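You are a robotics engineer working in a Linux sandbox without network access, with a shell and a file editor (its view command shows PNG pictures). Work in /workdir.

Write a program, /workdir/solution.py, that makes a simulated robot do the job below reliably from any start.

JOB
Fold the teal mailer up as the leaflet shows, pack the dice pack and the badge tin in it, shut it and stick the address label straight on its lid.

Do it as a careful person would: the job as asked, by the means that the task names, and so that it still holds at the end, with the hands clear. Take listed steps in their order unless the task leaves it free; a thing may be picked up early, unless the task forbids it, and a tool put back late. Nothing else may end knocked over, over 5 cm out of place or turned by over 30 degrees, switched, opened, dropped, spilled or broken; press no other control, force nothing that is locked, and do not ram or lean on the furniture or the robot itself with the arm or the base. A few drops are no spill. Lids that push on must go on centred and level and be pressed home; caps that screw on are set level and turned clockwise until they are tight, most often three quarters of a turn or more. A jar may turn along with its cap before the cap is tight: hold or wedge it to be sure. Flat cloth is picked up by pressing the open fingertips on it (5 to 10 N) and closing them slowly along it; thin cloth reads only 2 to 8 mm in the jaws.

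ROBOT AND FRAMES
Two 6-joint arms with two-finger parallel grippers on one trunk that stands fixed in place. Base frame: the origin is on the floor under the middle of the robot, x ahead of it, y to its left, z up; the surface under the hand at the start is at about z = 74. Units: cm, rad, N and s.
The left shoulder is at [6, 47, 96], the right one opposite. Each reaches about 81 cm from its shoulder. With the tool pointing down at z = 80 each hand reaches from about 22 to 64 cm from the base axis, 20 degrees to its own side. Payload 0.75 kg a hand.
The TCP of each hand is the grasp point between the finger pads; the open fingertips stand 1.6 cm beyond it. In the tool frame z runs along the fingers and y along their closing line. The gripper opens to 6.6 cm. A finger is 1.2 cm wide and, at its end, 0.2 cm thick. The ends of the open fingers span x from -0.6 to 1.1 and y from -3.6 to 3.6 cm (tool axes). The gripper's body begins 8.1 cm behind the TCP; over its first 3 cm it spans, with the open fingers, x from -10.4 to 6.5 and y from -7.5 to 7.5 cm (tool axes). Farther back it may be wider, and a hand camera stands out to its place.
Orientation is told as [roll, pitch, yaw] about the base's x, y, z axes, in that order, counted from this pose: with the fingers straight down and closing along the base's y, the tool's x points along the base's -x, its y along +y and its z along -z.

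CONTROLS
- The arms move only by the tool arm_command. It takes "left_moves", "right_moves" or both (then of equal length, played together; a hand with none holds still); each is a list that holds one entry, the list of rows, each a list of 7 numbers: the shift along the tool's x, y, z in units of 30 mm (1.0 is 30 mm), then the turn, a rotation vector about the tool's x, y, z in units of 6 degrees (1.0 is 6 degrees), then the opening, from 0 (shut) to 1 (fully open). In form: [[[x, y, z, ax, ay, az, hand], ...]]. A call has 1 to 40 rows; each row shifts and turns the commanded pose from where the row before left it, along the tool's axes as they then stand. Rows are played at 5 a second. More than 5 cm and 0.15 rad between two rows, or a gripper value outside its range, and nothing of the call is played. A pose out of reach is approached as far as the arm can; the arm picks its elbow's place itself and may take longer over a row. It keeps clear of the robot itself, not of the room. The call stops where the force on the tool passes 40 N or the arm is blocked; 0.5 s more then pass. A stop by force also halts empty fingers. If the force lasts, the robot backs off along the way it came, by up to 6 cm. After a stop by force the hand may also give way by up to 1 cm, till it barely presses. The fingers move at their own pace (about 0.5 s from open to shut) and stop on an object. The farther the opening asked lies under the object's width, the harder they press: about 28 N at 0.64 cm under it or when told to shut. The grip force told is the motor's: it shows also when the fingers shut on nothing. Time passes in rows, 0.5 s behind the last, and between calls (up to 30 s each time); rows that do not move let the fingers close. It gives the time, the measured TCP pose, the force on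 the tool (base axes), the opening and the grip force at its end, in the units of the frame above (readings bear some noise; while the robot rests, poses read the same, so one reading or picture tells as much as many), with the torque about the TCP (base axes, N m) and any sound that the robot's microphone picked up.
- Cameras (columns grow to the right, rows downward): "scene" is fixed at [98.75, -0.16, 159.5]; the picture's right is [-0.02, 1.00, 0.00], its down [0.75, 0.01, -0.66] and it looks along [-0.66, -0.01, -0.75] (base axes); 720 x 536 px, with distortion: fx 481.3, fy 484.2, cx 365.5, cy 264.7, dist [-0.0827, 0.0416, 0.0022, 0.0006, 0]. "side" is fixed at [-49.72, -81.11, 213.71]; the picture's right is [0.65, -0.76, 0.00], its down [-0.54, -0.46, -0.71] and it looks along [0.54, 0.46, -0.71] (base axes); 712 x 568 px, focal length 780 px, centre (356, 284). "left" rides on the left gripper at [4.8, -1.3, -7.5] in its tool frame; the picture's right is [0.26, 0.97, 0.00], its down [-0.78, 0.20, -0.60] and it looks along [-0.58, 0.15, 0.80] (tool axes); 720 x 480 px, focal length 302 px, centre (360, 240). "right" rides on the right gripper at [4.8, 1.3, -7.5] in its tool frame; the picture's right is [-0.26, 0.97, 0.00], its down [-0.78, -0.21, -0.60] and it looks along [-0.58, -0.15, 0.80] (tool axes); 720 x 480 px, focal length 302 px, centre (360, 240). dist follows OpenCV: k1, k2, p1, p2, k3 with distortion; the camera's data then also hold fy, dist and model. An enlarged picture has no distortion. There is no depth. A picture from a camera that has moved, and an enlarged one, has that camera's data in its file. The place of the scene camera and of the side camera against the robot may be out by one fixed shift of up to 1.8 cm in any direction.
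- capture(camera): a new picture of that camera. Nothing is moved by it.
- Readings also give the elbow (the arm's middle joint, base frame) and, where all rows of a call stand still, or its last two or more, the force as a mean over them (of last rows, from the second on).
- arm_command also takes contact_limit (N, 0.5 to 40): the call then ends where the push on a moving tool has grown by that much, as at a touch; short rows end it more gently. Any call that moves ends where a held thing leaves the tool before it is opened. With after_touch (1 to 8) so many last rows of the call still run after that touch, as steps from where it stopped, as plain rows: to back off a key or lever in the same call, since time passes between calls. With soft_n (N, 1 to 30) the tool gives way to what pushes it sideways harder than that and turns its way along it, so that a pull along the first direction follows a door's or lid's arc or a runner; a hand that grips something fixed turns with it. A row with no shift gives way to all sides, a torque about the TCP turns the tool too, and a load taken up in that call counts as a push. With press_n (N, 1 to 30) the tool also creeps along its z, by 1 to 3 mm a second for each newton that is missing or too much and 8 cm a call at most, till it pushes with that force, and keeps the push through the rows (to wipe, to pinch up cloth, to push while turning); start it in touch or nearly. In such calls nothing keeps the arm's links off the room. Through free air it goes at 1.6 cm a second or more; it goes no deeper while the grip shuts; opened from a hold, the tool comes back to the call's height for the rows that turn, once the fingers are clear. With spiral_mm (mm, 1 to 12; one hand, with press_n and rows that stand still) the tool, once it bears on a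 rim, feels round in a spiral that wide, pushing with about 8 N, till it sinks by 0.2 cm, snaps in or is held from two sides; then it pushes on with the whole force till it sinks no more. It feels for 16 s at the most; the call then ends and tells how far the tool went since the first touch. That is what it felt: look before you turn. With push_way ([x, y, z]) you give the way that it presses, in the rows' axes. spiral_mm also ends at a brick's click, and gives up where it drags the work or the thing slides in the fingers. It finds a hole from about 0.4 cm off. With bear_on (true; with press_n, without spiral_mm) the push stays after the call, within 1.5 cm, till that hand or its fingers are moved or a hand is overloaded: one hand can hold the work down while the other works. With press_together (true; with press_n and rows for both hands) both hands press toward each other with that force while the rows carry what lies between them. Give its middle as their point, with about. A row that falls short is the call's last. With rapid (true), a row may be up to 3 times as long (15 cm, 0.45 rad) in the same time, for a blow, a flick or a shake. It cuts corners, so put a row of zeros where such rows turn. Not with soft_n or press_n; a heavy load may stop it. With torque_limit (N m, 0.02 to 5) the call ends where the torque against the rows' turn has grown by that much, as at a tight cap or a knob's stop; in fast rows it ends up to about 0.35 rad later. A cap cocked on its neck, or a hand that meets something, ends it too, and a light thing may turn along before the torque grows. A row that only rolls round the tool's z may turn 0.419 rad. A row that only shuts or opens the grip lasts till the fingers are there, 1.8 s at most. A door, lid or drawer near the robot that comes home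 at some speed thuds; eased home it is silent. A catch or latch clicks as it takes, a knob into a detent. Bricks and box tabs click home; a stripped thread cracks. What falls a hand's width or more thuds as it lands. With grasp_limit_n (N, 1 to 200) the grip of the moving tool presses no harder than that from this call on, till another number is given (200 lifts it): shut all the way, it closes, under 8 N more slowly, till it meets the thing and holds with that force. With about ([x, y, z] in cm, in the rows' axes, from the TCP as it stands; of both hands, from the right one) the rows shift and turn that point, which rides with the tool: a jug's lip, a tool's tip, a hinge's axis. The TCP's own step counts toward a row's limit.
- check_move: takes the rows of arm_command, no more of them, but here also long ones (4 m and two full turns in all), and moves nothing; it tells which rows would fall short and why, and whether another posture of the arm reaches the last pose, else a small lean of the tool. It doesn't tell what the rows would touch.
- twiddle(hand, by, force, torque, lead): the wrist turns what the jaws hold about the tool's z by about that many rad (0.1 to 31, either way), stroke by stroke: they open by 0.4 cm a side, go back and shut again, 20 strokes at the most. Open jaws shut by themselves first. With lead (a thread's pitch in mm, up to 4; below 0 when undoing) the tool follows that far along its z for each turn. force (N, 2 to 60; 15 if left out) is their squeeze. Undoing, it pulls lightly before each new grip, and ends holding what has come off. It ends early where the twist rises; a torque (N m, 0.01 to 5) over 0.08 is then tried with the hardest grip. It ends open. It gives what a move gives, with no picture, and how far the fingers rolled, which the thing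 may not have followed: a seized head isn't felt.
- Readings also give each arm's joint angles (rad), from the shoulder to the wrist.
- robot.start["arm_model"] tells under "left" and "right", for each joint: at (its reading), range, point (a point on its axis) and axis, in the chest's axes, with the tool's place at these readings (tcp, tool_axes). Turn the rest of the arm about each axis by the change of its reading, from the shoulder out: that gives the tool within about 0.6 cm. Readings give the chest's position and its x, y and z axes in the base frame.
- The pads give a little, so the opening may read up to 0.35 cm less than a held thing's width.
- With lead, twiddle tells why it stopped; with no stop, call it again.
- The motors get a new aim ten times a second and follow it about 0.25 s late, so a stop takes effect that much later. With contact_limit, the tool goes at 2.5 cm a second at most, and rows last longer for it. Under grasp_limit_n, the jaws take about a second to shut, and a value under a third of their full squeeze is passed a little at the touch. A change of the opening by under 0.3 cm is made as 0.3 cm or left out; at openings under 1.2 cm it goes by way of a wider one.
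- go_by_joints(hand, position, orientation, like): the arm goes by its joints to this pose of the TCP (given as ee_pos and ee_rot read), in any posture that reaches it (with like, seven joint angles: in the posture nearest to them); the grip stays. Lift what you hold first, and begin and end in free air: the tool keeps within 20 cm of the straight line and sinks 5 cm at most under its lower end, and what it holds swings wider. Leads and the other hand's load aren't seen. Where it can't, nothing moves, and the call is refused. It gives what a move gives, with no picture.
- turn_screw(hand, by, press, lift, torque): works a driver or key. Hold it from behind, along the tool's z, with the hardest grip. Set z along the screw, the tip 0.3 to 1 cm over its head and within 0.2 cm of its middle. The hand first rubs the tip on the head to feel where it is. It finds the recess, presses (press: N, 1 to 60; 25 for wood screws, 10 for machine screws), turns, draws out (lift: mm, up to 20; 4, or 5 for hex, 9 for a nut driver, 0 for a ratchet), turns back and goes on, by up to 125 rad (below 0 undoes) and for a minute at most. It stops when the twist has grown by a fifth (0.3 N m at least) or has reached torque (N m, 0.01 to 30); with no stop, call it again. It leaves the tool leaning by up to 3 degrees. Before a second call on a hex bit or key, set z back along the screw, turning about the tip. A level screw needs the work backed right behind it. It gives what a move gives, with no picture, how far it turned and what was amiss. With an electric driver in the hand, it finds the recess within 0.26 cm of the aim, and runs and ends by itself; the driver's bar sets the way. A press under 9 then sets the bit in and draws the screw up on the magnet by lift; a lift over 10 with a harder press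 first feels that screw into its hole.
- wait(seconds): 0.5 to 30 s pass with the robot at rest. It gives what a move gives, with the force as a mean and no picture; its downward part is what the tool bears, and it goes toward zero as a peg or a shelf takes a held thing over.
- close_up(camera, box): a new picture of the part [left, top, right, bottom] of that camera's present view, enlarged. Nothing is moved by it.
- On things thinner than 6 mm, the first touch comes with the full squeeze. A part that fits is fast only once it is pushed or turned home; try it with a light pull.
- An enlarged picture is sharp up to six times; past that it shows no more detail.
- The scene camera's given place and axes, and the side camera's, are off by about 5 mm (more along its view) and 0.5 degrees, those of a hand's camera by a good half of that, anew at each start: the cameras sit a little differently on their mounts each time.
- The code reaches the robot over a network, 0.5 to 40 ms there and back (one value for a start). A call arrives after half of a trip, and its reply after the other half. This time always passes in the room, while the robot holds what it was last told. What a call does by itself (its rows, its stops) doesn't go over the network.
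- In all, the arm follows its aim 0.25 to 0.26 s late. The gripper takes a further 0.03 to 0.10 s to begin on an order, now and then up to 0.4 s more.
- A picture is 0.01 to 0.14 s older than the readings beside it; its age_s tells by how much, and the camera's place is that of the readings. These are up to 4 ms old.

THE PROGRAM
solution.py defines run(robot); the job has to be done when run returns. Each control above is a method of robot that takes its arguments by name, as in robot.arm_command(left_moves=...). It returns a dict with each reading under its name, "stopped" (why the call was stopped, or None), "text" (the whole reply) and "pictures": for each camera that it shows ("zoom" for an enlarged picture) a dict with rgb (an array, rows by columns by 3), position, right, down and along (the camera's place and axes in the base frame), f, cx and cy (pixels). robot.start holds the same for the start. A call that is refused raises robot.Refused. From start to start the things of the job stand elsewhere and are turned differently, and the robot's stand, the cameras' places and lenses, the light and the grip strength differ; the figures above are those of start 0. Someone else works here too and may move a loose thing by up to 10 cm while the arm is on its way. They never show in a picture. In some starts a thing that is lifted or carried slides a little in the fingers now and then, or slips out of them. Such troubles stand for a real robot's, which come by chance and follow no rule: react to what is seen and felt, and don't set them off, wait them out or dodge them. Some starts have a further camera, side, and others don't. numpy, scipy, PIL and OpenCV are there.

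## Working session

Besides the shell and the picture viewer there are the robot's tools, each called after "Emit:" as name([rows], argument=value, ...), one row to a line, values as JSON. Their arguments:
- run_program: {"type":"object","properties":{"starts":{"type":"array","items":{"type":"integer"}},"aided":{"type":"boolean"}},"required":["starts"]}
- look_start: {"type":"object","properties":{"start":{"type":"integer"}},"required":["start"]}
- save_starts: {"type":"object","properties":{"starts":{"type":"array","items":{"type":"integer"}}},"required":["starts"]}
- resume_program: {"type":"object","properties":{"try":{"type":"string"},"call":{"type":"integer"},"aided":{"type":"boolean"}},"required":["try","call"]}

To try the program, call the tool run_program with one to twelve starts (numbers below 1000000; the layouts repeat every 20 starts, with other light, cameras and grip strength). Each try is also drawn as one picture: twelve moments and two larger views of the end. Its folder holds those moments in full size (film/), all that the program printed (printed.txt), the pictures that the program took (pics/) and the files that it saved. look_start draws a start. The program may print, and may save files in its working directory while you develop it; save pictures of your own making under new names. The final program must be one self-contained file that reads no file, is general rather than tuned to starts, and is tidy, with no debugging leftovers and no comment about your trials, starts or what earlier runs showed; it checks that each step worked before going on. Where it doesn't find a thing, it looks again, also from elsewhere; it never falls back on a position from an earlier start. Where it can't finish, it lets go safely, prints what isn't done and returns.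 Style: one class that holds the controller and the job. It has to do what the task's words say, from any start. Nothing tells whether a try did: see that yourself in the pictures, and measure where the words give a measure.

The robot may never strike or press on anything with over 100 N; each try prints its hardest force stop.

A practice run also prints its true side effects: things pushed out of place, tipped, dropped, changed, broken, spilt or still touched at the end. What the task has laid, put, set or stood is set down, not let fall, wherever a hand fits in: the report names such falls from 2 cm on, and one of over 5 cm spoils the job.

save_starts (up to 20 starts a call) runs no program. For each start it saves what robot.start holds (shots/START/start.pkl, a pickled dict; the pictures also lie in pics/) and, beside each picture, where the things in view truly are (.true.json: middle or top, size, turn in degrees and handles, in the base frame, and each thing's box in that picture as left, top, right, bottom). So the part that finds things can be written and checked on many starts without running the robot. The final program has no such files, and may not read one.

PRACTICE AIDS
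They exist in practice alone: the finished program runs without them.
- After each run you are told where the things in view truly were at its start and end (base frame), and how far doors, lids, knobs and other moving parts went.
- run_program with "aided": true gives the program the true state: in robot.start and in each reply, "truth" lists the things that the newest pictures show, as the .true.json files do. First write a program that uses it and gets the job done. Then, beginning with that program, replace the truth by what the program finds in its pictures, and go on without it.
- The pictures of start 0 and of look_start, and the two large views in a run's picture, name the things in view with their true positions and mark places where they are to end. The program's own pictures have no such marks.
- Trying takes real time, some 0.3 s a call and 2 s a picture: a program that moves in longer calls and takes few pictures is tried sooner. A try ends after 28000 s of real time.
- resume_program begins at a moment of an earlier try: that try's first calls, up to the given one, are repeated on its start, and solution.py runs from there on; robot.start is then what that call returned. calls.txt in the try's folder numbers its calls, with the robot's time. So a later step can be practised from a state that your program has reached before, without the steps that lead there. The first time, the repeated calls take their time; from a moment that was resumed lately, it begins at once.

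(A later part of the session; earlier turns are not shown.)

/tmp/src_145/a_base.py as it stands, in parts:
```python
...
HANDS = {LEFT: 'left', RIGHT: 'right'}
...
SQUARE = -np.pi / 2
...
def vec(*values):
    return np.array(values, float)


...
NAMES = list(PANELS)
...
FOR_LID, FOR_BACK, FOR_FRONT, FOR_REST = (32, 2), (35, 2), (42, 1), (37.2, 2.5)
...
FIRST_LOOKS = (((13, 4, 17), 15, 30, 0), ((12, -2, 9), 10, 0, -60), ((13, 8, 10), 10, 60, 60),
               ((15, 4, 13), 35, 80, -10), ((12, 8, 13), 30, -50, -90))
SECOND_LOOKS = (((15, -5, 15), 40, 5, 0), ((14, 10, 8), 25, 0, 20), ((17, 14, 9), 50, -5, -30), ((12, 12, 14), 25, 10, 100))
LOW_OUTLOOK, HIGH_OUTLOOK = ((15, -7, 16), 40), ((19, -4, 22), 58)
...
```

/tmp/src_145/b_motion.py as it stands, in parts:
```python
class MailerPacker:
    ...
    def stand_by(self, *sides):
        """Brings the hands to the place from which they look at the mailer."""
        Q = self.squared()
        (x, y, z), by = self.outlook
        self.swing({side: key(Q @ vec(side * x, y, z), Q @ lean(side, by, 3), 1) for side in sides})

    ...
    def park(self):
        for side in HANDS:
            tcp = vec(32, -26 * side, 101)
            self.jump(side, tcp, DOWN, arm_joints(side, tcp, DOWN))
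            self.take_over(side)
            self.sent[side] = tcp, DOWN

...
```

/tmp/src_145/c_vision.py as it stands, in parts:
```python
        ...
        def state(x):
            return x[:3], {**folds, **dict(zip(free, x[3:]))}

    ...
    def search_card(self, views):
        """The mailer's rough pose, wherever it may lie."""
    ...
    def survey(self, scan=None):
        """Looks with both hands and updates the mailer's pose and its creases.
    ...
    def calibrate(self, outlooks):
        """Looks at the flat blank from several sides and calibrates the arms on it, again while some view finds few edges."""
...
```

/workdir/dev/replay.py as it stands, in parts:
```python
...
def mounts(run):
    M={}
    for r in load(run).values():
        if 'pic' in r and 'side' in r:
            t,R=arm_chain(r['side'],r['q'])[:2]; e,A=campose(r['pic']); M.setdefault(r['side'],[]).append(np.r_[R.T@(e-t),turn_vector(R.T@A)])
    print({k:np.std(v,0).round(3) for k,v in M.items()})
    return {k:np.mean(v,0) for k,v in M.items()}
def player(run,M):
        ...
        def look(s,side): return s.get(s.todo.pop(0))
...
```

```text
truly, at the start (base frame, cm): teal mailer middle [32.4, -6.8, 74.1], turned -72.0 degrees; dice pack middle [41.3, 38.0, 74.9], turned 121.0 degrees; teal mailer inside top [32.8, -6.7, 74.3], turned -72.0 degrees; badge tin middle [61.4, 34.7, 74.8], turned 97.0 degrees; address label middle [53.5, -45.6, 81.5], turned -117.0 degrees; teal mailer left inner wall middle [26.6, 11.1, 74.1], turned to 0.0 degrees (shut 90.0, open 0.0); teal mailer left wall top middle [27.6, 8.1, 74.1], turned to 0.0 degrees (shut 90.0, open 0.0); teal mailer left back ear middle [36.7, 6.6, 74.1], turned to 0.0 degrees (shut 90.0, open 0.0); teal mailer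 left outer wall middle [28.6, 4.9, 74.1], turned to -0.0 degrees (shut 90.0, open 0.0); teal mailer right front ear middle [28.1, -20.1, 74.1], turned to -0.0 degrees (shut 90.0, open 0.0); teal mailer right outer wall middle [36.2, -18.5, 74.1], turned to -0.0 degrees (shut 90.0, open 0.0); teal mailer right wall top middle [37.2, -21.6, 74.1], turned to 0.0 degrees (shut 90.0, open 0.0); teal mailer front wall middle [24.5, -9.3, 74.1], turned to 0.0 degrees (shut 90.0, open 0.0); teal mailer right inner wall middle [38.2, -24.7, 74.1], turned to 0.0 degrees (shut 90.0, open 0.0); teal mailer left lid wing middle [45.0, 8.2, 74.1], turned to 0.0 degrees (shut 90.0, open 0.0); teal mailer right back ear middle [43.7, -15.1, 74.1], turned to 0.0 degrees (shut 90.0, open 0.0)
truly, at the end (base frame, cm): teal mailer middle [38.9, 1.6, 74.1], turned -92.0 degrees; dice pack middle [38.6, 5.2, 75.2], turned -2.0 degrees; teal mailer inside top [39.3, 1.6, 74.3], turned -92.0 degrees; badge tin middle [38.3, -1.1, 75.1], turned 76.0 degrees; address label middle [38.9, 0.1, 80.0], turned -92.0 degrees; teal mailer left wall top middle [39.2, 10.7, 80.0], turned to 91.7 degrees (shut 90.0, open 0.0); teal mailer left front ear middle [36.2, 10.8, 77.0], turned to 89.5 degrees (shut 90.0, open 0.0); teal mailer left outer wall middle [39.2, 11.0, 77.1], turned to 89.5 degrees (shut 90.0, open 0.0); teal mailer right wall top middle [38.5, -7.4, 80.0], turned to 92.2 degrees (shut 90.0, open 0.0); teal mailer left lid wing middle [39.3, 9.6, 77.7], turned to 95.8 degrees (shut 90.0, open 0.0); teal mailer left inner wall middle [39.2, 10.3, 77.1], turned to 87.6 degrees (shut 90.0, open 0.0); teal mailer left back ear middle [42.2, 10.5, 76.9], turned to 89.5 degrees (shut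 90.0, open 0.0); teal mailer right front ear middle [35.4, -7.2, 77.0], turned to 89.5 degrees (shut 90.0, open 0.0); teal mailer right outer wall middle [38.5, -7.7, 77.1], turned to 89.5 degrees (shut 90.0, open 0.0); teal mailer right inner wall middle [38.5, -7.0, 77.1], turned to 87.1 degrees (shut 90.0, open 0.0); teal mailer right lid wing middle [38.6, -6.2, 77.7], turned to 98.4 degrees (shut 90.0, open 0.0)
truly, parts that move: teal mailer left inner wall turns from 90 (shut) to 0 (open) degrees: 0 at the start, -0.2 to 111.6 on the way, 87.6 at the end; teal mailer left wall top turns from 90 (shut) to 0 (open) degrees: 0 at the start, -0.6 to 93.9 on the way, 91.7 at the end; teal mailer left back ear turns from 90 (shut) to 0 (open) degrees: 0 at the start, -70.4 to 152.5 on the way, 89.5 at the end; teal mailer left outer wall turns from 90 (shut) to 0 (open) degrees: -0 at the start, -0 to 90.4 on the way, 89.5 at the end; teal mailer right front ear turns from 90 (shut) to 0 (open) degrees: -0 at the start, -64.5 to 164.6 on the way, 89.5 at the end; teal mailer right outer wall turns from 90 (shut) to 0 (open) degrees: -0 at the start, -2.8 to 90.5 on the way, 89.5 at the end; teal mailer right wall top turns from 90 (shut) to 0 (open) degrees: 0 at the start, -0.8 to 98.6 on the way, 92.2 at the end; teal mailer front wall turns from 90 (shut) to 0 (open) degrees: 0 at the start, 0 to 158.8 on the way, 89.4 at the end
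The mailer is folded, packed, shut and labelled.

start 229: the program ran to its end; ended at 1145 s after 406 calls; force stops 0; side effects: none; picture: runs/145_start229/film.png
truly, at the start (base frame, cm): teal mailer middle [26.7, 5.5, 74.1], turned -69.0 degrees; dice pack middle [59.0, 33.5, 74.9], turned 150.0 degrees; teal mailer inside top [27.1, 5.6, 74.3], turned -69.0 degrees; badge tin middle [47.9, 32.9, 74.8], turned -176.0 degrees; address label middle [58.4, -42.9, 81.5], turned -69.0 degrees; teal mailer right outer wall middle [31.2, -6.0, 74.1], turned to -0.0 degrees (shut 90.0, open 0.0); teal mailer right back ear middle [38.5, -2.2, 74.1], turned to 0.0 degrees (shut 90.0, open 0.0); teal mailer right wall top middle [32.3, -9.1, 74.1], turned to 0.0 degrees (shut 90.0, open 0.0); teal mailer right inner wall middle [33.5, -12.1, 74.1], turned to 0.0 degrees (shut 90.0, open 0.0); teal mailer left lid wing middle [38.4, 21.1, 74.1], turned to 0.0 degrees (shut 90.0, open 0.0); teal mailer right front ear middle [23.2, -8.1, 74.1], turned to -0.0 degrees (shut 90.0, open 0.0); teal mailer right lid wing middle [45.9, 1.8, 74.1], turned to 0.0 degrees (shut 90.0, open 0.0); teal mailer back wall middle [34.5, 8.5, 74.1], turned to -0.0 degrees (shut 90.0, open 0.0); teal mailer left back ear middle [30.2, 19.0, 74.1], turned to 0.0 degrees (shut 90.0, open 0.0); teal mailer front wall middle [18.9, 2.4, 74.1], turned to 0.0 degrees (shut 90.0, open 0.0); teal mailer lid middle [42.1, 11.5, 74.1], turned to -0.0 degrees (shut 90.0, open 0.0)
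truly, at the end (base frame, cm): teal mailer middle [38.0, 2.2, 74.1], turned -93.0 degrees; dice pack middle [37.7, 5.7, 75.2], turned 178.0 degrees; teal mailer inside top [38.4, 2.2, 74.3], turned -93.0 degrees; badge tin middle [37.7, -0.7, 75.1], turned 143.0 degrees; address label middle [37.9, 0.5, 80.0], turned -93.0 degrees; teal mailer left wall top middle [38.4, 11.2, 80.0], turned to 92.4 degrees (shut 90.0, open 0.0); teal mailer left front ear middle [35.4, 11.4, 77.0], turned to 89.5 degrees (shut 90.0, open 0.0); teal mailer left outer wall middle [38.4, 11.6, 77.1], turned to 89.5 degrees (shut 90.0, open 0.0); teal mailer left lid wing middle [38.5, 10.0, 77.7], turned to 99.8 degrees (shut 90.0, open 0.0); teal mailer left inner wall middle [38.4, 10.8, 77.1], turned to 86.9 degrees (shut 90.0, open 0.0); teal mailer right wall top middle [37.5, -6.8, 80.0], turned to 93.4 degrees (shut 90.0, open 0.0); teal mailer left back ear middle [41.4, 11.1, 76.9], turned to 89.5 degrees (shut 90.0, open 0.0); teal mailer right outer wall middle [37.5, -7.1, 77.1], turned to 89.5 degrees (shut 90.0, open 0.0); teal mailer right front ear middle [34.5, -6.6, 77.0], turned to 89.5 degrees (shut 90.0, open 0.0); teal mailer right inner wall middle [37.6, -6.4, 77.1], turned to 85.9 degrees (shut 90.0, open 0.0); teal mailer right lid wing middle [37.7, -5.6, 77.7], turned to 99.9 degrees (shut 90.0, open 0.0)
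truly, parts that move: teal mailer right outer wall turns from 90 (shut) to 0 (open) degrees: -0 at the start, -4.2 to 90.5 on the way, 89.5 at the end; teal mailer right back ear turns from 90 (shut) to 0 (open) degrees: 0 at the start, -77.1 to 157.7 on the way, 89.5 at the end; teal mailer right wall top turns from 90 (shut) to 0 (open) degrees: 0 at the start, -0.8 to 99.2 on the way, 93.4 at the end; teal mailer right inner wall turns from 90 (shut) to 0 (open) degrees: 0 at the start, 0 to 109.4 on the way, 85.9 at the end; teal mailer left lid wing turns from 90 (shut) to 0 (open) degrees: 0 at the start, -4.3 to 172 on the way, 99.8 at the end; teal mailer right front ear turns from 90 (shut) to 0 (open) degrees: -0 at the start, -67.5 to 159.4 on the way, 89.5 at the end; teal mailer right lid wing turns from 90 (shut) to 0 (open) degrees: 0 at the start, 0 to 172 on the way, 99.9 at the end; teal mailer back wall turns from 90 (shut) to 0 (open) degrees: -0 at the start, -0.1 to 162.2 on the way, 91 at the end
The mailer is folded, packed, shut and labelled.

start 230: the program ran to its end; ended at 1132 s after 396 calls; force stops 0; side effects: none; picture: runs/145_start230/film.png
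truly, at the start (base frame, cm): teal mailer middle [29.0, -1.2, 74.1], turned -55.0 degrees; dice pack middle [65.1, 36.8, 74.9], turned -30.0 degrees; teal mailer inside top [29.4, -1.0, 74.3], turned -55.0 degrees; badge tin middle [55.4, 40.8, 74.8], turned 92.0 degrees; address label middle [34.9, -33.3, 81.5], turned -106.0 degrees; teal mailer right outer wall middle [36.1, -11.3, 74.1], turned to -0.0 degrees (shut 90.0, open 0.0); teal mailer right wall top middle [38.0, -14.0, 74.1], turned to 0.0 degrees (shut 90.0, open 0.0); teal mailer right front ear middle [28.8, -15.2, 74.1], turned to -0.0 degrees (shut 90.0, open 0.0); teal mailer right inner wall middle [39.8, -16.6, 74.1], turned to 0.0 degrees (shut 90.0, open 0.0); teal mailer right back ear middle [42.3, -5.8, 74.1], turned to 0.0 degrees (shut 90.0, open 0.0); teal mailer front wall middle [22.2, -5.9, 74.1], turned to 0.0 degrees (shut 90.0, open 0.0); teal mailer back wall middle [35.9, 3.6, 74.1], turned to -0.0 degrees (shut 90.0, open 0.0); teal mailer right lid wing middle [48.6, -0.2, 74.1], turned to 0.0 degrees (shut 90.0, open 0.0); teal mailer lid middle [42.6, 8.3, 74.1], turned to -0.0 degrees (shut 90.0, open 0.0); teal mailer left lid wing middle [36.7, 16.8, 74.1], turned to 0.0 degrees (shut 90.0, open 0.0); label feeder middle [39.5, -34.6, 77.7], turned -106.0 degrees
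truly, at the end (base frame, cm): teal mailer middle [38.4, 2.0, 74.1], turned -92.0 degrees; dice pack middle [38.0, 5.6, 75.2], turned -2.0 degrees; teal mailer inside top [38.8, 2.0, 74.3], turned -92.0 degrees; badge tin middle [38.4, -0.8, 75.1], turned 131.0 degrees; address label middle [38.1, 0.1, 80.0], turned -93.0 degrees; label feeder middle [39.5, -34.6, 77.7], turned -105.0 degrees; teal mailer left wall top middle [38.7, 11.1, 80.0], turned to 92.7 degrees (shut 90.0, open 0.0); teal mailer left front ear middle [35.6, 11.2, 77.0], turned to 89.5 degrees (shut 90.0, open 0.0); teal mailer left outer wall middle [38.7, 11.4, 77.1], turned to 89.5 degrees (shut 90.0, open 0.0); teal mailer left lid wing middle [38.8, 9.9, 77.7], turned to 99.9 degrees (shut 90.0, open 0.0); teal mailer left inner wall middle [38.7, 10.7, 77.1], turned to 86.6 degrees (shut 90.0, open 0.0); teal mailer right wall top middle [38.0, -7.0, 80.0], turned to 93.7 degrees (shut 90.0, open 0.0); teal mailer left back ear middle [41.7, 10.9, 76.9], turned to 89.5 degrees (shut 90.0, open 0.0); teal mailer right outer wall middle [38.0, -7.3, 77.1], turned to 89.6 degrees (shut 90.0, open 0.0); teal mailer right inner wall middle [38.0, -6.6, 77.1], turned to 85.6 degrees (shut 90.0, open 0.0); teal mailer right lid wing middle [38.2, -5.8, 77.7], turned to 100.1 degrees (shut 90.0, open 0.0)
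truly, parts that move: teal mailer right outer wall turns from 90 (shut) to 0 (open) degrees: -0 at the start, -3.4 to 90.5 on the way, 89.6 at the end; teal mailer right wall top turns from 90 (shut) to 0 (open) degrees: 0 at the start, -0.7 to 99 on the way, 93.7 at the end; teal mailer right front ear turns from 90 (shut) to 0 (open) degrees: -0 at the start, -62.9 to 161.4 on the way, 89.5 at the end; teal mailer right inner wall turns from 90 (shut) to 0 (open) degrees: 0 at the start, -0.3 to 109.7 on the way, 85.6 at the end; teal mailer right back ear turns from 90 (shut) to 0 (open) degrees: 0 at the start, -75.4 to 151.6 on the way, 89.5 at the end; teal mailer front wall turns from 90 (shut) to 0 (open) degrees: 0 at the start, 0 to 158.1 on the way, 89.4 at the end; teal mailer back wall turns from 90 (shut) to 0 (open) degrees: -0 at the start, -0.1 to 161.8 on the way, 91 at the end; teal mailer right lid wing turns from 90 (shut) to 0 (open) degrees: 0 at the start, 0 to 172 on the way, 100.1 at the end
The mailer is folded, packed, shut and labelled.

start 231: the program ran to its end; ended at 1229 s after 470 calls; force stops 0; side effects: none; picture: runs/145_start231/film.png
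truly, at the start (base frame, cm): teal mailer middle [33.8, -10.4, 74.1], turned -67.0 degrees; dice pack middle [42.5, 27.6, 74.9], turned -16.0 degrees; teal mailer inside top [34.1, -10.3, 74.3], turned -67.0 degrees; badge tin middle [57.0, 22.4, 74.8], turned 125.0 degrees; address label middle [33.0, -58.3, 81.5], turned -80.0 degrees; teal mailer right outer wall middle [38.6, -21.7, 74.1], turned to -0.0 degrees (shut 90.0, open 0.0); teal mailer right wall top middle [39.9, -24.7, 74.1], turned to 0.0 degrees (shut 90.0, open 0.0); teal mailer right front ear middle [30.7, -24.1, 74.1], turned to -0.0 degrees (shut 90.0, open 0.0); teal mailer right inner wall middle [41.2, -27.7, 74.1], turned to 0.0 degrees (shut 90.0, open 0.0); teal mailer right back ear middle [45.8, -17.6, 74.1], turned to 0.0 degrees (shut 90.0, open 0.0); teal mailer front wall middle [26.1, -13.7, 74.1], turned to 0.0 degrees (shut 90.0, open 0.0); teal mailer left back ear middle [36.8, 3.3, 74.1], turned to 0.0 degrees (shut 90.0, open 0.0); teal mailer left inner wall middle [26.4, 6.9, 74.1], turned to 0.0 degrees (shut 90.0, open 0.0); teal mailer left wall top middle [27.6, 3.9, 74.1], turned to 0.0 degrees (shut 90.0, open 0.0); teal mailer left outer wall middle [28.9, 0.9, 74.1], turned to -0.0 degrees (shut 90.0, open 0.0); teal mailer back wall middle [41.5, -7.1, 74.1], turned to -0.0 degrees (shut 90.0, open 0.0)
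truly, at the end (base frame, cm): teal mailer middle [38.6, 2.5, 74.1], turned -93.0 degrees; dice pack middle [38.2, 5.9, 75.2], turned 177.0 degrees; teal mailer inside top [39.0, 2.5, 74.3], turned -93.0 degrees; badge tin middle [39.0, -0.7, 75.1], turned 102.0 degrees; address label middle [38.7, 0.6, 80.0], turned -94.0 degrees; teal mailer left wall top middle [39.1, 11.5, 80.0], turned to 91.0 degrees (shut 90.0, open 0.0); teal mailer left front ear middle [36.0, 11.6, 77.0], turned to 89.5 degrees (shut 90.0, open 0.0); teal mailer left outer wall middle [39.1, 11.8, 77.1], turned to 89.5 degrees (shut 90.0, open 0.0); teal mailer left inner wall middle [39.1, 11.1, 77.1], turned to 88.3 degrees (shut 90.0, open 0.0); teal mailer left lid wing middle [39.1, 10.3, 77.7], turned to 100.1 degrees (shut 90.0, open 0.0); teal mailer right wall top middle [38.1, -6.5, 80.0], turned to 93.7 degrees (shut 90.0, open 0.0); teal mailer left back ear middle [42.1, 11.3, 76.9], turned to 89.5 degrees (shut 90.0, open 0.0); lead plug middle [41.4, 38.6, 74.7], turned -90.0 degrees; motor lead middle [29.1, 42.2, 74.3]; teal mailer right front ear middle [35.0, -6.3, 77.0], turned to 89.5 degrees (shut 90.0, open 0.0); teal mailer right outer wall middle [38.0, -6.9, 77.1], turned to 89.5 degrees (shut 90.0, open 0.0)
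truly, parts that move: teal mailer right outer wall turns from 90 (shut) to 0 (open) degrees: -0 at the start, -2.6 to 90.4 on the way, 89.5 at the end; teal mailer right wall top turns from 90 (shut) to 0 (open) degrees: 0 at the start, -0.7 to 99.1 on the way, 93.7 at the end; teal mailer right front ear turns from 90 (shut) to 0 (open) degrees: -0 at the start, -57.6 to 163.7 on the way, 89.5 at the end; teal mailer right inner wall turns from 90 (shut) to 0 (open) degrees: 0 at the start, 0 to 109.2 on the way, 85.6 at the end; teal mailer right back ear turns from 90 (shut) to 0 (open) degrees: 0 at the start, -73.4 to 158.4 on the way, 89.5 at the end; teal mailer front wall turns from 90 (shut) to 0 (open) degrees: 0 at the start, 0 to 156.7 on the way, 89.4 at the end; teal mailer left back ear turns from 90 (shut) to 0 (open) degrees: 0 at the start, -73.4 to 144.5 on the way, 89.5 at the end; teal mailer left inner wall turns from 90 (shut) to 0 (open) degrees: 0 at the start, -0.2 to 110.7 on the way, 88.3 at the end
The mailer is folded, packed, shut and labelled.
```

```bash
cd /workdir && cat dev/replay.py
```

```text
# offline replay of an unaided run's pictures; mounts taken from a dev run
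import sys,json; sys.path.insert(0,'/workdir/dev')
from ov import *
def campose(p):
    j=json.load(open(p[:-3]+'json')); return np.array(j['position']),Rotation.from_matrix(np.array([j['right'],j['down'],j['along']]).T).as_matrix()
def mounts(run):
    M={}
    for r in load(run).values():
        if 'pic' in r and 'side' in r:
            t,R=arm_chain(r['side'],r['q'])[:2]; e,A=campose(r['pic']); M.setdefault(r['side'],[]).append(np.r_[R.T@(e-t),turn_vector(R.T@A)])
    print({k:np.std(v,0).round(3) for k,v in M.items()})
    return {k:np.mean(v,0) for k,v in M.items()}
def player(run,M):
    pics=[p for p in sorted(glob.glob(rundir(run)+'/pics/*.png')) if '/000_' not in p]
    class O(MailerPacker):
        def __init__(s):
            s.take_over=lambda k:None
            class Rb: start=dict(left_width=6.59,right_width=6.59)
            super().__init__(Rb); s.pics=list(pics); s.views={}
        def swing(s,g): pass
        def get(s,n):
            p=[p for p in pics if f'/{n:03d}_' in p][0]; side=LEFT if 'left' in p else RIGHT
            e,A=campose(p); R=A@turn(M[side][3:]).T; q=arm_joints(side,e-R@M[side][:3],R)
            return s.make_view(side,q,cv2.imread(p)[...,::-1].copy())
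        def look(s,side): return s.get(s.todo.pop(0))
    return O()
```

View /workdir/runs/145_start226/film.png

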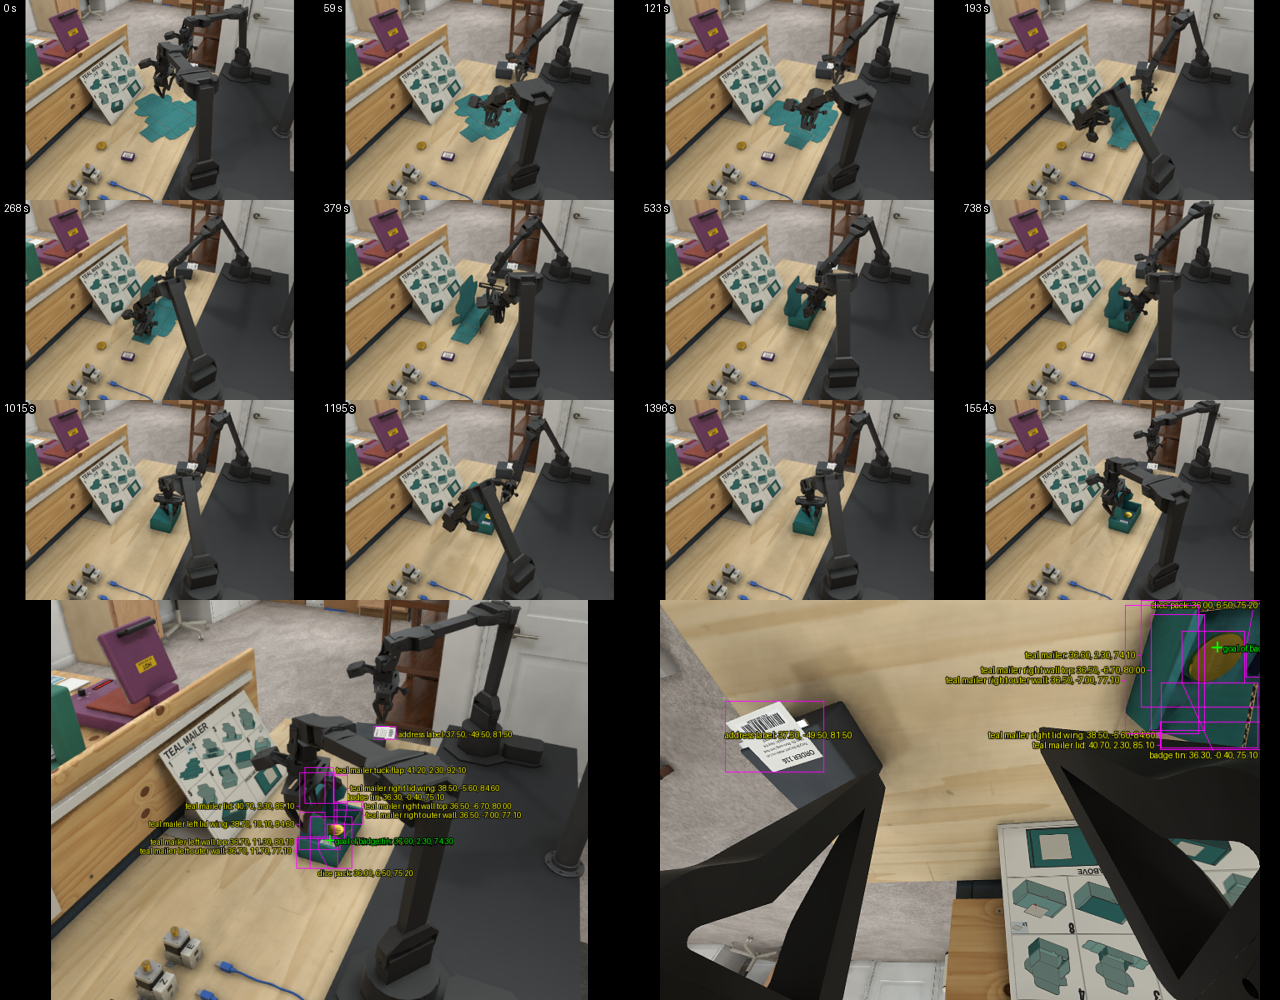

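```bash
cd /workdir && cat dev/m; ls runs/145_start226/pics/*.png | xargs -n1 basename | tail -42 | paste -sd' '; awk 'NR>=320{printf "%s:%s:%s ", $1,$2,substr($4,1,3)}' runs/145_start226/calls.txt | cut -c1-3000; ls runs/145_start226/film | paste -sd' '
```

```text
#!/usr/bin/env python3
import sys,glob,cv2,numpy as np,os
# usage: m run cols scale [crop=x0,y0,x1,y1] names...
d=sorted(glob.glob('/workdir/runs/*'))[-1] if sys.argv[1]=='.' else glob.glob(f'/workdir/runs/{sys.argv[1]}*')[0]
cols=int(sys.argv[2]); w=int(sys.argv[3]); args=sys.argv[4:]; crop=None
if args[0].startswith('crop='): crop=list(map(int,args.pop(0)[5:].split(',')))
a=[]
for n in args:
    for f in sorted(glob.glob(f'{d}/{n}*.png' if '/' in n else f'{d}/pics/{n}*.png')):
        im=cv2.imread(f)
        if crop: im=im[crop[1]:crop[3],crop[0]:crop[2]]
        hh=a[0].shape[0] if a else int(w*im.shape[0]/im.shape[1])
        im=cv2.resize(im,(w,hh),interpolation=cv2.INTER_AREA if w<im.shape[1] else cv2.INTER_CUBIC); cv2.putText(im,os.path.basename(f)[:-4],(3,14),0,.5,(0,0,255),1); a.append(im)
while len(a)%cols: a.append(a[0]*0)
cv2.imwrite('/workdir/v/a.png',np.vstack([np.hstack(a[i:i+cols]) for i in range(0,len(a),cols)]))
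335_left.png 338_left.png 340_left.png 344_left.png 347_left.png 355_left.png 358_left.png 359_right.png 371_left.png 372_right.png 384_left.png 385_right.png 399_left.png 400_right.png 414_left.png 415_right.png 425_left.png 426_right.png 440_left.png 441_right.png 455_left.png 456_right.png 467_left.png 468_right.png 482_left.png 483_right.png 496_left.png 497_right.png 508_left.png 509_right.png 523_left.png 524_right.png 534_left.png 535_right.png 542_left.png 543_right.png 554_left.png 555_right.png 557_left.png 558_right.png 564_left.png 565_right.png
320:863.3:arm 321:867.8:wai 322:870.1:arm 323:871.9:arm 324:875.8:arm 325:884.2:arm 326:884.2:cap 327:884.3:cap 328:890.1:arm 329:891.4:arm 330:896.0:arm 331:897.5:arm 332:902.9:arm 333:907.4:wai 334:909.8:arm 335:911.3:arm 336:915.4:arm 337:919.1:arm 338:919.1:cap 339:919.2:cap 340:925.1:arm 341:928.2:arm 342:932.0:arm 343:933.3:arm 344:938.2:arm 345:943.4:arm 346:948.9:wai 347:950.9:arm 348:954.3:arm 349:961.7:arm 350:963.6:arm 351:967.5:arm 352:967.6:cap 353:967.7:cap 354:975.2:arm 355:978.3:arm 356:985.3:arm 357:992.4:arm 358:999.4:arm 359:1002.9:arm 360:1004.8:arm 361:1009.0:arm 362:1015.5:wai 363:1019.4:arm 364:1021.4:arm 365:1025.1:arm 366:1025.2:cap 367:1025.2:cap 368:1032.6:arm 369:1035.8:arm 370:1040.3:arm 371:1047.7:arm 372:1051.2:wai 373:1054.0:arm 374:1059.7:arm 375:1061.7:arm 376:1065.6:arm 377:1065.6:cap 378:1065.7:cap 379:1073.0:arm 380:1076.1:arm 381:1079.2:arm 382:1080.6:arm 383:1085.0:arm 384:1090.1:arm 385:1095.7:wai 386:1097.6:arm 387:1101.4:arm 388:1108.6:arm 389:1110.5:arm 390:1114.3:arm 391:1114.3:cap 392:1114.4:cap 393:1122.0:arm 394:1125.1:arm 395:1132.0:arm 396:1138.6:arm 397:1145.6:arm 398:1148.5:arm 399:1150.5:arm 400:1154.6:arm 401:1161.2:wai 402:1165.2:arm 403:1167.2:arm 404:1170.9:arm 405:1170.9:cap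 406:1171.0:cap 407:1178.8:arm 408:1182.0:arm 409:1186.5:arm 410:1194.5:arm 411:1198.0:wai 412:1200.8:arm 413:1206.8:arm 414:1208.7:arm 415:1212.4:arm 416:1212.5:cap 417:1212.5:cap 418:1220.4:arm 419:1223.5:arm 420:1227.0:arm 421:1228.3:arm 422:1232.9:arm 423:1238.0:arm 424:1243.6:wai 425:1245.5:arm 426:1249.2:arm 427:1256.4:arm 428:1258.3:arm 429:1262.1:arm 430:1262.1:cap 431:1262.2:cap 432:1270.4:arm 433:1273.5:arm 434:1280.3:arm 435:1286.9:arm 436:1293.9:arm 437:1296.8:arm 438:1298.8:arm 439:1303.0:arm 440:1309.5:wai 441:1313.3:arm 442:1315.2:arm 443:1318.8:arm 444:1318.8:cap 445:1318.9:cap 446:1326.2:arm 447:1329.4:arm 448:1332.3:arm 449:1339.8:arm 450:1343.4:wai 451:1346.1:arm 452:1350.2:arm 453:1352.2:arm 454:1355.9:arm 455:1356.0:cap 456:1356.0:cap 457:1363.4:arm 458:1366.5:arm 459:1373.3:arm 460:1379.9:arm 461:1386.9:arm 462:1389.8:arm 463:1391.9:arm 464:1396.0:arm 465:1402.6:wai 466:1406.3:arm 467:1408.2:arm 468:1411.8:arm 469:1411.8:cap 470:1411.9:cap 471:1418.6:arm 472:1421.7:arm 473:1426.7:arm 474:1434.5:arm 475:1438.0:wai 476:1441.0:arm 477:1446.7:arm 478:1448.6:arm 479:1452.4:arm 480:1452.4:cap 481:1452.5:cap 482:1463.3:arm 483:1467.0:arm 484:1468.7:arm 485:1470.8:arm 486:1477.8:arm 487:1477.8:cap 488:1477.9:cap 489:1485.5:arm 490:1488.7:arm 491:1492.5:arm 492:1493.8:arm 493:1494.7:go_ 494:1495.5:go_ 495:1497.4:arm 496:1500.9:arm 497:1503.3:go_ 498:1506.5:go_ 499:1506.5:cap 500:1506.6:cap 501:1512.2:arm 502:1512.2:cap 503:1512.3:cap 504:1522.9:arm 505:1526.7:arm 506:1528.7:arm 507:1530.9:arm 508:1537.9:arm 509:1537.9:cap 510:1538.0:cap 511:1542.5:go_ 512:1543.2:go_ 513:1546.6:arm 514:1549.9:arm 515:1551.9:go_ 516:1554.0:go_ 
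00_0s.png 01_59s.png 02_121s.png 03_193s.png 04_268s.png 05_379s.png 06_533s.png 07_738s.png 08_1015s.png 09_1195s.png 10_1396s.png 11_1554s.png
```

```bash
cd /workdir && dev/m 145_start226 4 400 384 385 399 400 414 415 425 426 440 441 455 456 467 468 482 483
```

```text
(no output)
```

View /workdir/v/a.png

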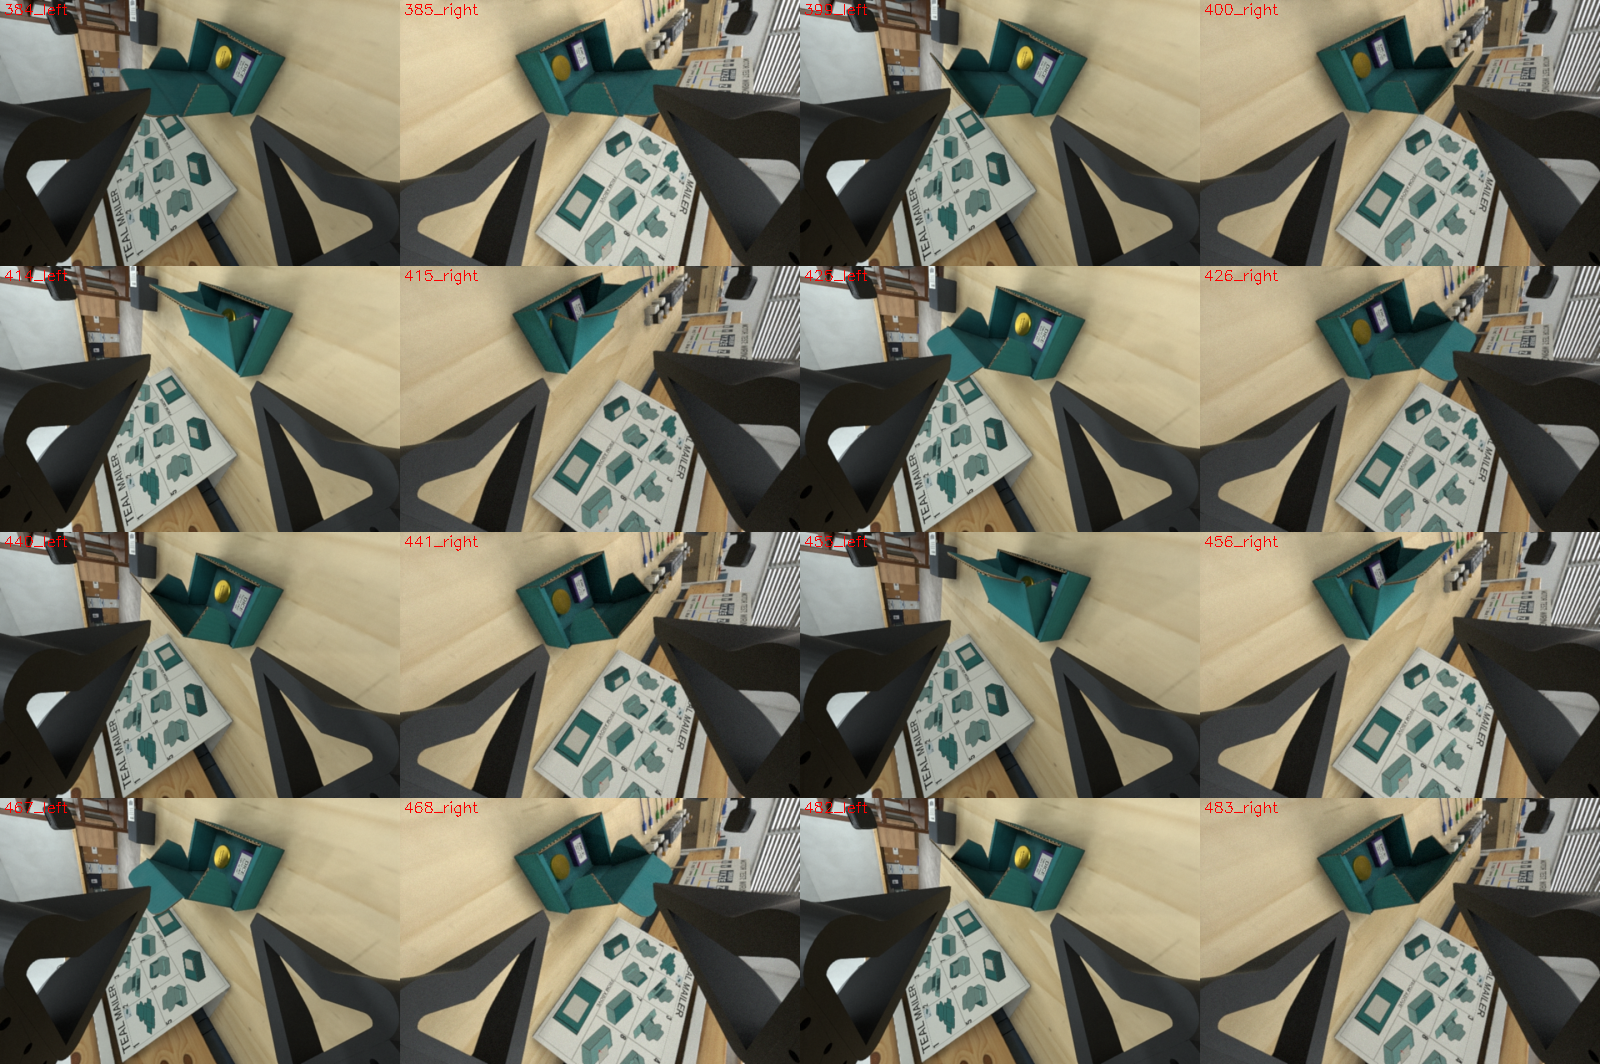

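```bash
cd /workdir && ls -t /tmp/*.py | head -8; grep -l "player(" /tmp/*.py dev/*.py; ls runs/145_start226/pics/*.png | xargs -n1 basename | head -50 | sed 's/.png//' | paste -sd' '
```

```text
/tmp/final_145.py
/tmp/t2.py
/tmp/t1.py
/tmp/e6.py
/tmp/miss.py
/tmp/r219.py
/tmp/r215.py
/tmp/rcal.py
/tmp/r215.py
/tmp/r219.py
dev/replay.py
000_left 000_right 000_scene 000_side 003_left 004_right 007_left 008_right 010_left 011_right 014_left 015_right 017_left 018_right 021_left 022_right 025_left 026_right 028_left 031_left 033_left 035_left 050_left 051_right 053_left 054_right 056_left 057_right 060_left 061_right 065_left 066_right 069_left 070_right 100_left 101_right 108_left 109_right 124_left 125_right 132_left 133_right 151_left 152_right 177_left 178_right 183_left 184_right 195_left 196_rightxargs: basename: terminated by signal 13
```

```bash
cd /workdir && cat /tmp/r219.py | cut -c1-250
```

```text
import sys; sys.path.insert(0,'/workdir/dev')
from replay import *
import ov
M=mounts('138_start215'); o=player('137_start219',M)
o.todo=[3,4,7,8,10,11,14,15,17,18,21,22,25,26]
o.box=o.search_card([o.look(s) for s in HANDS]); o.calibrate(FIRST_LOOKS); o.survey(); print(o.box*[1,1,57.3])
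pickle.dump((o.cal,o.balance),open('/tmp/cal219.pkl','wb'))
for n in (319,322,340,342,344,347,367,375):
    v=o.get(n); out=[]
    for s in (DICE,*ON_EDGE[DICE]):
        m,p=o.find_thing(v,s,0); out.append('%.2f %s'%(m,None if p is None else (p*[1,1,57.3]).round(1)))
    print(n,*out)
```

```bash
cd /workdir && cat > /tmp/r226.py <<'E'
import sys,base64; sys.path.insert(0,'/workdir/dev')
from replay import *
M=mounts('138_start215'); o=player('145_start226',M)
o.todo=[3,4,7,8,10,11,14,15,17,18,21,22,25,26]
o.box=o.search_card([o.look(s) for s in HANDS]); o.calibrate(FIRST_LOOKS); o.survey(); print(o.box*[1,1,57.3])
o.box=vec(*FOR_LID,SQUARE); o.todo=[50,51,53,54,56,57,60,61,65,66,69,70]
o.survey(); print(o.box*[1,1,57.3]); o.calibrate(SECOND_LOOKS); o.survey(); print(o.box*[1,1,57.3])
for k in HANDS: print(np.degrees(o.cal[k][:6]).round(1),o.cal[k][6:12].round(2))
o.locked={n for n in NAMES if n.split()[0] in ('left','right') and 'wing' not in n}; o.folds.update(dict.fromkeys(list(o.locked)+['front','back'],90))
o.box=vec(*FOR_REST,SQUARE); o.folds.update({'left wing':99,'right wing':99})
sh={'lid': (-10, 94), 'tuck': (-46, 90)}
for a,scan,pre in ((384,{'right wing':(0,110),'lid':(-10,18)},{}),(399,sh,{'lid':1,'tuck':45}),(414,sh,{'lid':90,'tuck':90}),(425,sh,{'lid':12}),(440,sh,{'lid':1,'tuck':45}),(455,sh,{'lid':90,'tuck':90})):
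    o.folds.update(pre); o.todo=[a,a+1]; o.survey(scan); print(a,(o.box*[1,1,57.3]).round(1),{k:round(v) for k,v in o.folds.items() if k not in o.locked},round(o.mismatch,2))
    pickle.dump({k:getattr(o,k) for k in ('cal','balance','box','folds','locked')},open(f'/tmp/s226_{a}.pkl','wb'))
E
python3 /tmp/r226.py
```

```text
{-1: array([0.033, 0.038, 0.026, 0.001, 0.001, 0.001]), 1: array([0.034, 0.028, 0.015, 0.001, 0.002, 0.002])}
[  32.01364277   -1.13004051 -112.90182799]
[ 32.98973421   1.36595919 -94.10091629]
[ 33.15308773   1.24325931 -94.33491985]
[-0.8 -0.3  0.5  0.3  1.   1.1] [ 0.17 -0.38 -0.02  0.37 -0.32 -0.16]
[ 1.7 -0.1  0.5 -5.5 -1.8 -4.6] [-0.18  0.39 -0.06  0.14  0.08  0.06]
384 [ 36.8   1.9 -90.6] {'front': 90, 'back': 91, 'lid': 0, 'tuck': 0, 'left wing': 103, 'right wing': 101} 0.21
399 [ 36.8   2.2 -90.1] {'front': 90, 'back': 91, 'lid': 0, 'tuck': 50, 'left wing': 103, 'right wing': 101} 0.21
414 [ 35.8   2.6 -87.6] {'front': 90, 'back': 90, 'lid': 55, 'tuck': -46, 'left wing': 100, 'right wing': 102} 0.23
425 [ 35.8   2.7 -87.8] {'front': 90, 'back': 89, 'lid': 14, 'tuck': -48, 'left wing': 102, 'right wing': 101} 0.2
440 [ 36.2   2.7 -89.3] {'front': 90, 'back': 90, 'lid': 14, 'tuck': 38, 'left wing': 103, 'right wing': 101} 0.26
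455 [ 35.2   2.9 -86.2] {'front': 90, 'back': 90, 'lid': 55, 'tuck': -46, 'left wing': 99, 'right wing': 101} 0.21
```

```bash
cd /workdir && cat > dev/mkx <<'E'
#!/usr/bin/env python3
# mkx state.pkl name : writes dev/<name>.py that starts the dev build from that state
import sys,base64
b=base64.b64encode(open(sys.argv[1],'rb').read()).decode()
open(f'/workdir/dev/{sys.argv[2]}.py','w').write(f'''
_init=Dev.__init__
def _i(s,robot):
    _init(s,robot); s.__dict__.update(pickle.loads(base64.b64decode({b!r})))
    s.sightings=[1,2]; s.gauge=vec(0,0,0); s.outlook=HIGH_OUTLOOK
    s.park(); s.stand_by(*HANDS); s.survey()
Dev.__init__=_i
_insist=Dev.insist
Dev.insist=lambda s,step,done,scan=None,tries=4: _insist(s,step,done,scan,min(tries,int({sys.argv[3] if len(sys.argv)>3 else 99})))
''')
E
chmod +x dev/mkx; dev/mkx /tmp/s226_399.pkl x226 1; PEEK=shut_lid,4,right X=x226 dev/mk 13 13
```

```text
(no output)
```

Emit:
resume_program(try="145_start226", call=353, aided=true)

```text
start 226: the program ran to its end; ended at 1065 s after 77 calls; force stops 0; side effects: none; picture: runs/146_start226/film.png
truly, at the start (base frame, cm): teal mailer middle [32.2, -1.2, 74.1], turned -113.0 degrees; dice pack middle [42.4, 33.5, 74.9], turned 9.0 degrees; teal mailer inside top [32.5, -1.3, 74.3], turned -113.0 degrees; badge tin middle [57.3, 32.7, 74.8], turned -35.0 degrees; address label middle [37.5, -49.5, 81.5], turned -79.0 degrees; teal mailer left front ear middle [29.1, 12.5, 74.1], turned to -0.0 degrees (shut 90.0, open 0.0); teal mailer left wall top middle [38.4, 13.1, 74.1], turned to 0.0 degrees (shut 90.0, open 0.0); teal mailer left outer wall middle [37.0, 10.1, 74.1], turned to -0.0 degrees (shut 90.0, open 0.0); teal mailer left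 inner wall middle [39.6, 16.1, 74.1], turned to 0.0 degrees (shut 90.0, open 0.0); teal mailer right back ear middle [35.2, -14.9, 74.1], turned to 0.0 degrees (shut 90.0, open 0.0); teal mailer right outer wall middle [27.3, -12.5, 74.1], turned to -0.0 degrees (shut 90.0, open 0.0); teal mailer right wall top middle [26.0, -15.5, 74.1], turned to 0.0 degrees (shut 90.0, open 0.0); teal mailer right inner wall middle [24.7, -18.4, 74.1], turned to 0.0 degrees (shut 90.0, open 0.0); teal mailer right lid wing middle [43.3, -17.3, 74.1], turned to 0.0 degrees (shut 90.0, open 0.0); teal mailer back wall middle [39.8, -4.5, 74.1], turned to -0.0 degrees (shut 90.0, open 0.0); teal mailer front wall middle [24.5, 2.1, 74.1], turned to 0.0 degrees (shut 90.0, open 0.0)
truly, at the end (base frame, cm): teal mailer middle [36.8, 2.4, 74.1], turned -91.0 degrees; dice pack middle [36.1, 5.9, 75.2], turned -1.0 degrees; teal mailer inside top [37.2, 2.3, 74.3], turned -91.0 degrees; badge tin middle [36.2, -0.4, 75.1], turned 6.0 degrees; address label middle [37.5, -49.5, 81.5], turned -79.0 degrees; teal mailer left wall top middle [36.9, 11.4, 80.0], turned to 92.4 degrees (shut 90.0, open 0.0); teal mailer left front ear middle [33.8, 11.4, 77.0], turned to 89.5 degrees (shut 90.0, open 0.0); teal mailer left outer wall middle [36.9, 11.7, 77.1], turned to 89.5 degrees (shut 90.0, open 0.0); teal mailer left inner wall middle [36.9, 11.0, 77.1], turned to 86.9 degrees (shut 90.0, open 0.0); teal mailer right wall top middle [36.7, -6.7, 80.0], turned to 93.6 degrees (shut 90.0, open 0.0); teal mailer left lid wing middle [37.0, 10.2, 77.7], turned to 99.9 degrees (shut 90.0, open 0.0); teal mailer left back ear middle [39.9, 11.3, 76.9], turned to 89.5 degrees (shut 90.0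, open 0.0); teal mailer right outer wall middle [36.7, -7.0, 77.1], turned to 89.5 degrees (shut 90.0, open 0.0); teal mailer right front ear middle [33.6, -6.6, 77.0], turned to 89.5 degrees (shut 90.0, open 0.0); teal mailer right inner wall middle [36.7, -6.3, 77.1], turned to 85.7 degrees (shut 90.0, open 0.0); teal mailer right lid wing middle [36.8, -5.5, 77.7], turned to 99.6 degrees (shut 90.0, open 0.0)
truly, parts that move: teal mailer left front ear turns from 90 (shut) to 0 (open) degrees: -0 at the start, -58.5 to 159.7 on the way, 89.5 at the end; teal mailer left wall top turns from 90 (shut) to 0 (open) degrees: 0 at the start, -0.5 to 94.9 on the way, 92.4 at the end; teal mailer left outer wall turns from 90 (shut) to 0 (open) degrees: -0 at the start, -0.1 to 90.5 on the way, 89.5 at the end; teal mailer left inner wall turns from 90 (shut) to 0 (open) degrees: 0 at the start, -0.1 to 109.2 on the way, 86.9 at the end; teal mailer right back ear turns from 90 (shut) to 0 (open) degrees: 0 at the start, -74.5 to 146.6 on the way, 89.5 at the end; teal mailer right outer wall turns from 90 (shut) to 0 (open) degrees: -0 at the start, -2.3 to 90.5 on the way, 89.5 at the end; teal mailer right wall top turns from 90 (shut) to 0 (open) degrees: 0 at the start, -0.7 to 98.7 on the way, 93.6 at the end; teal mailer right inner wall turns from 90 (shut) to 0 (open) degrees: 0 at the start, 0 to 107.8 on the way, 85.7 at the end
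```

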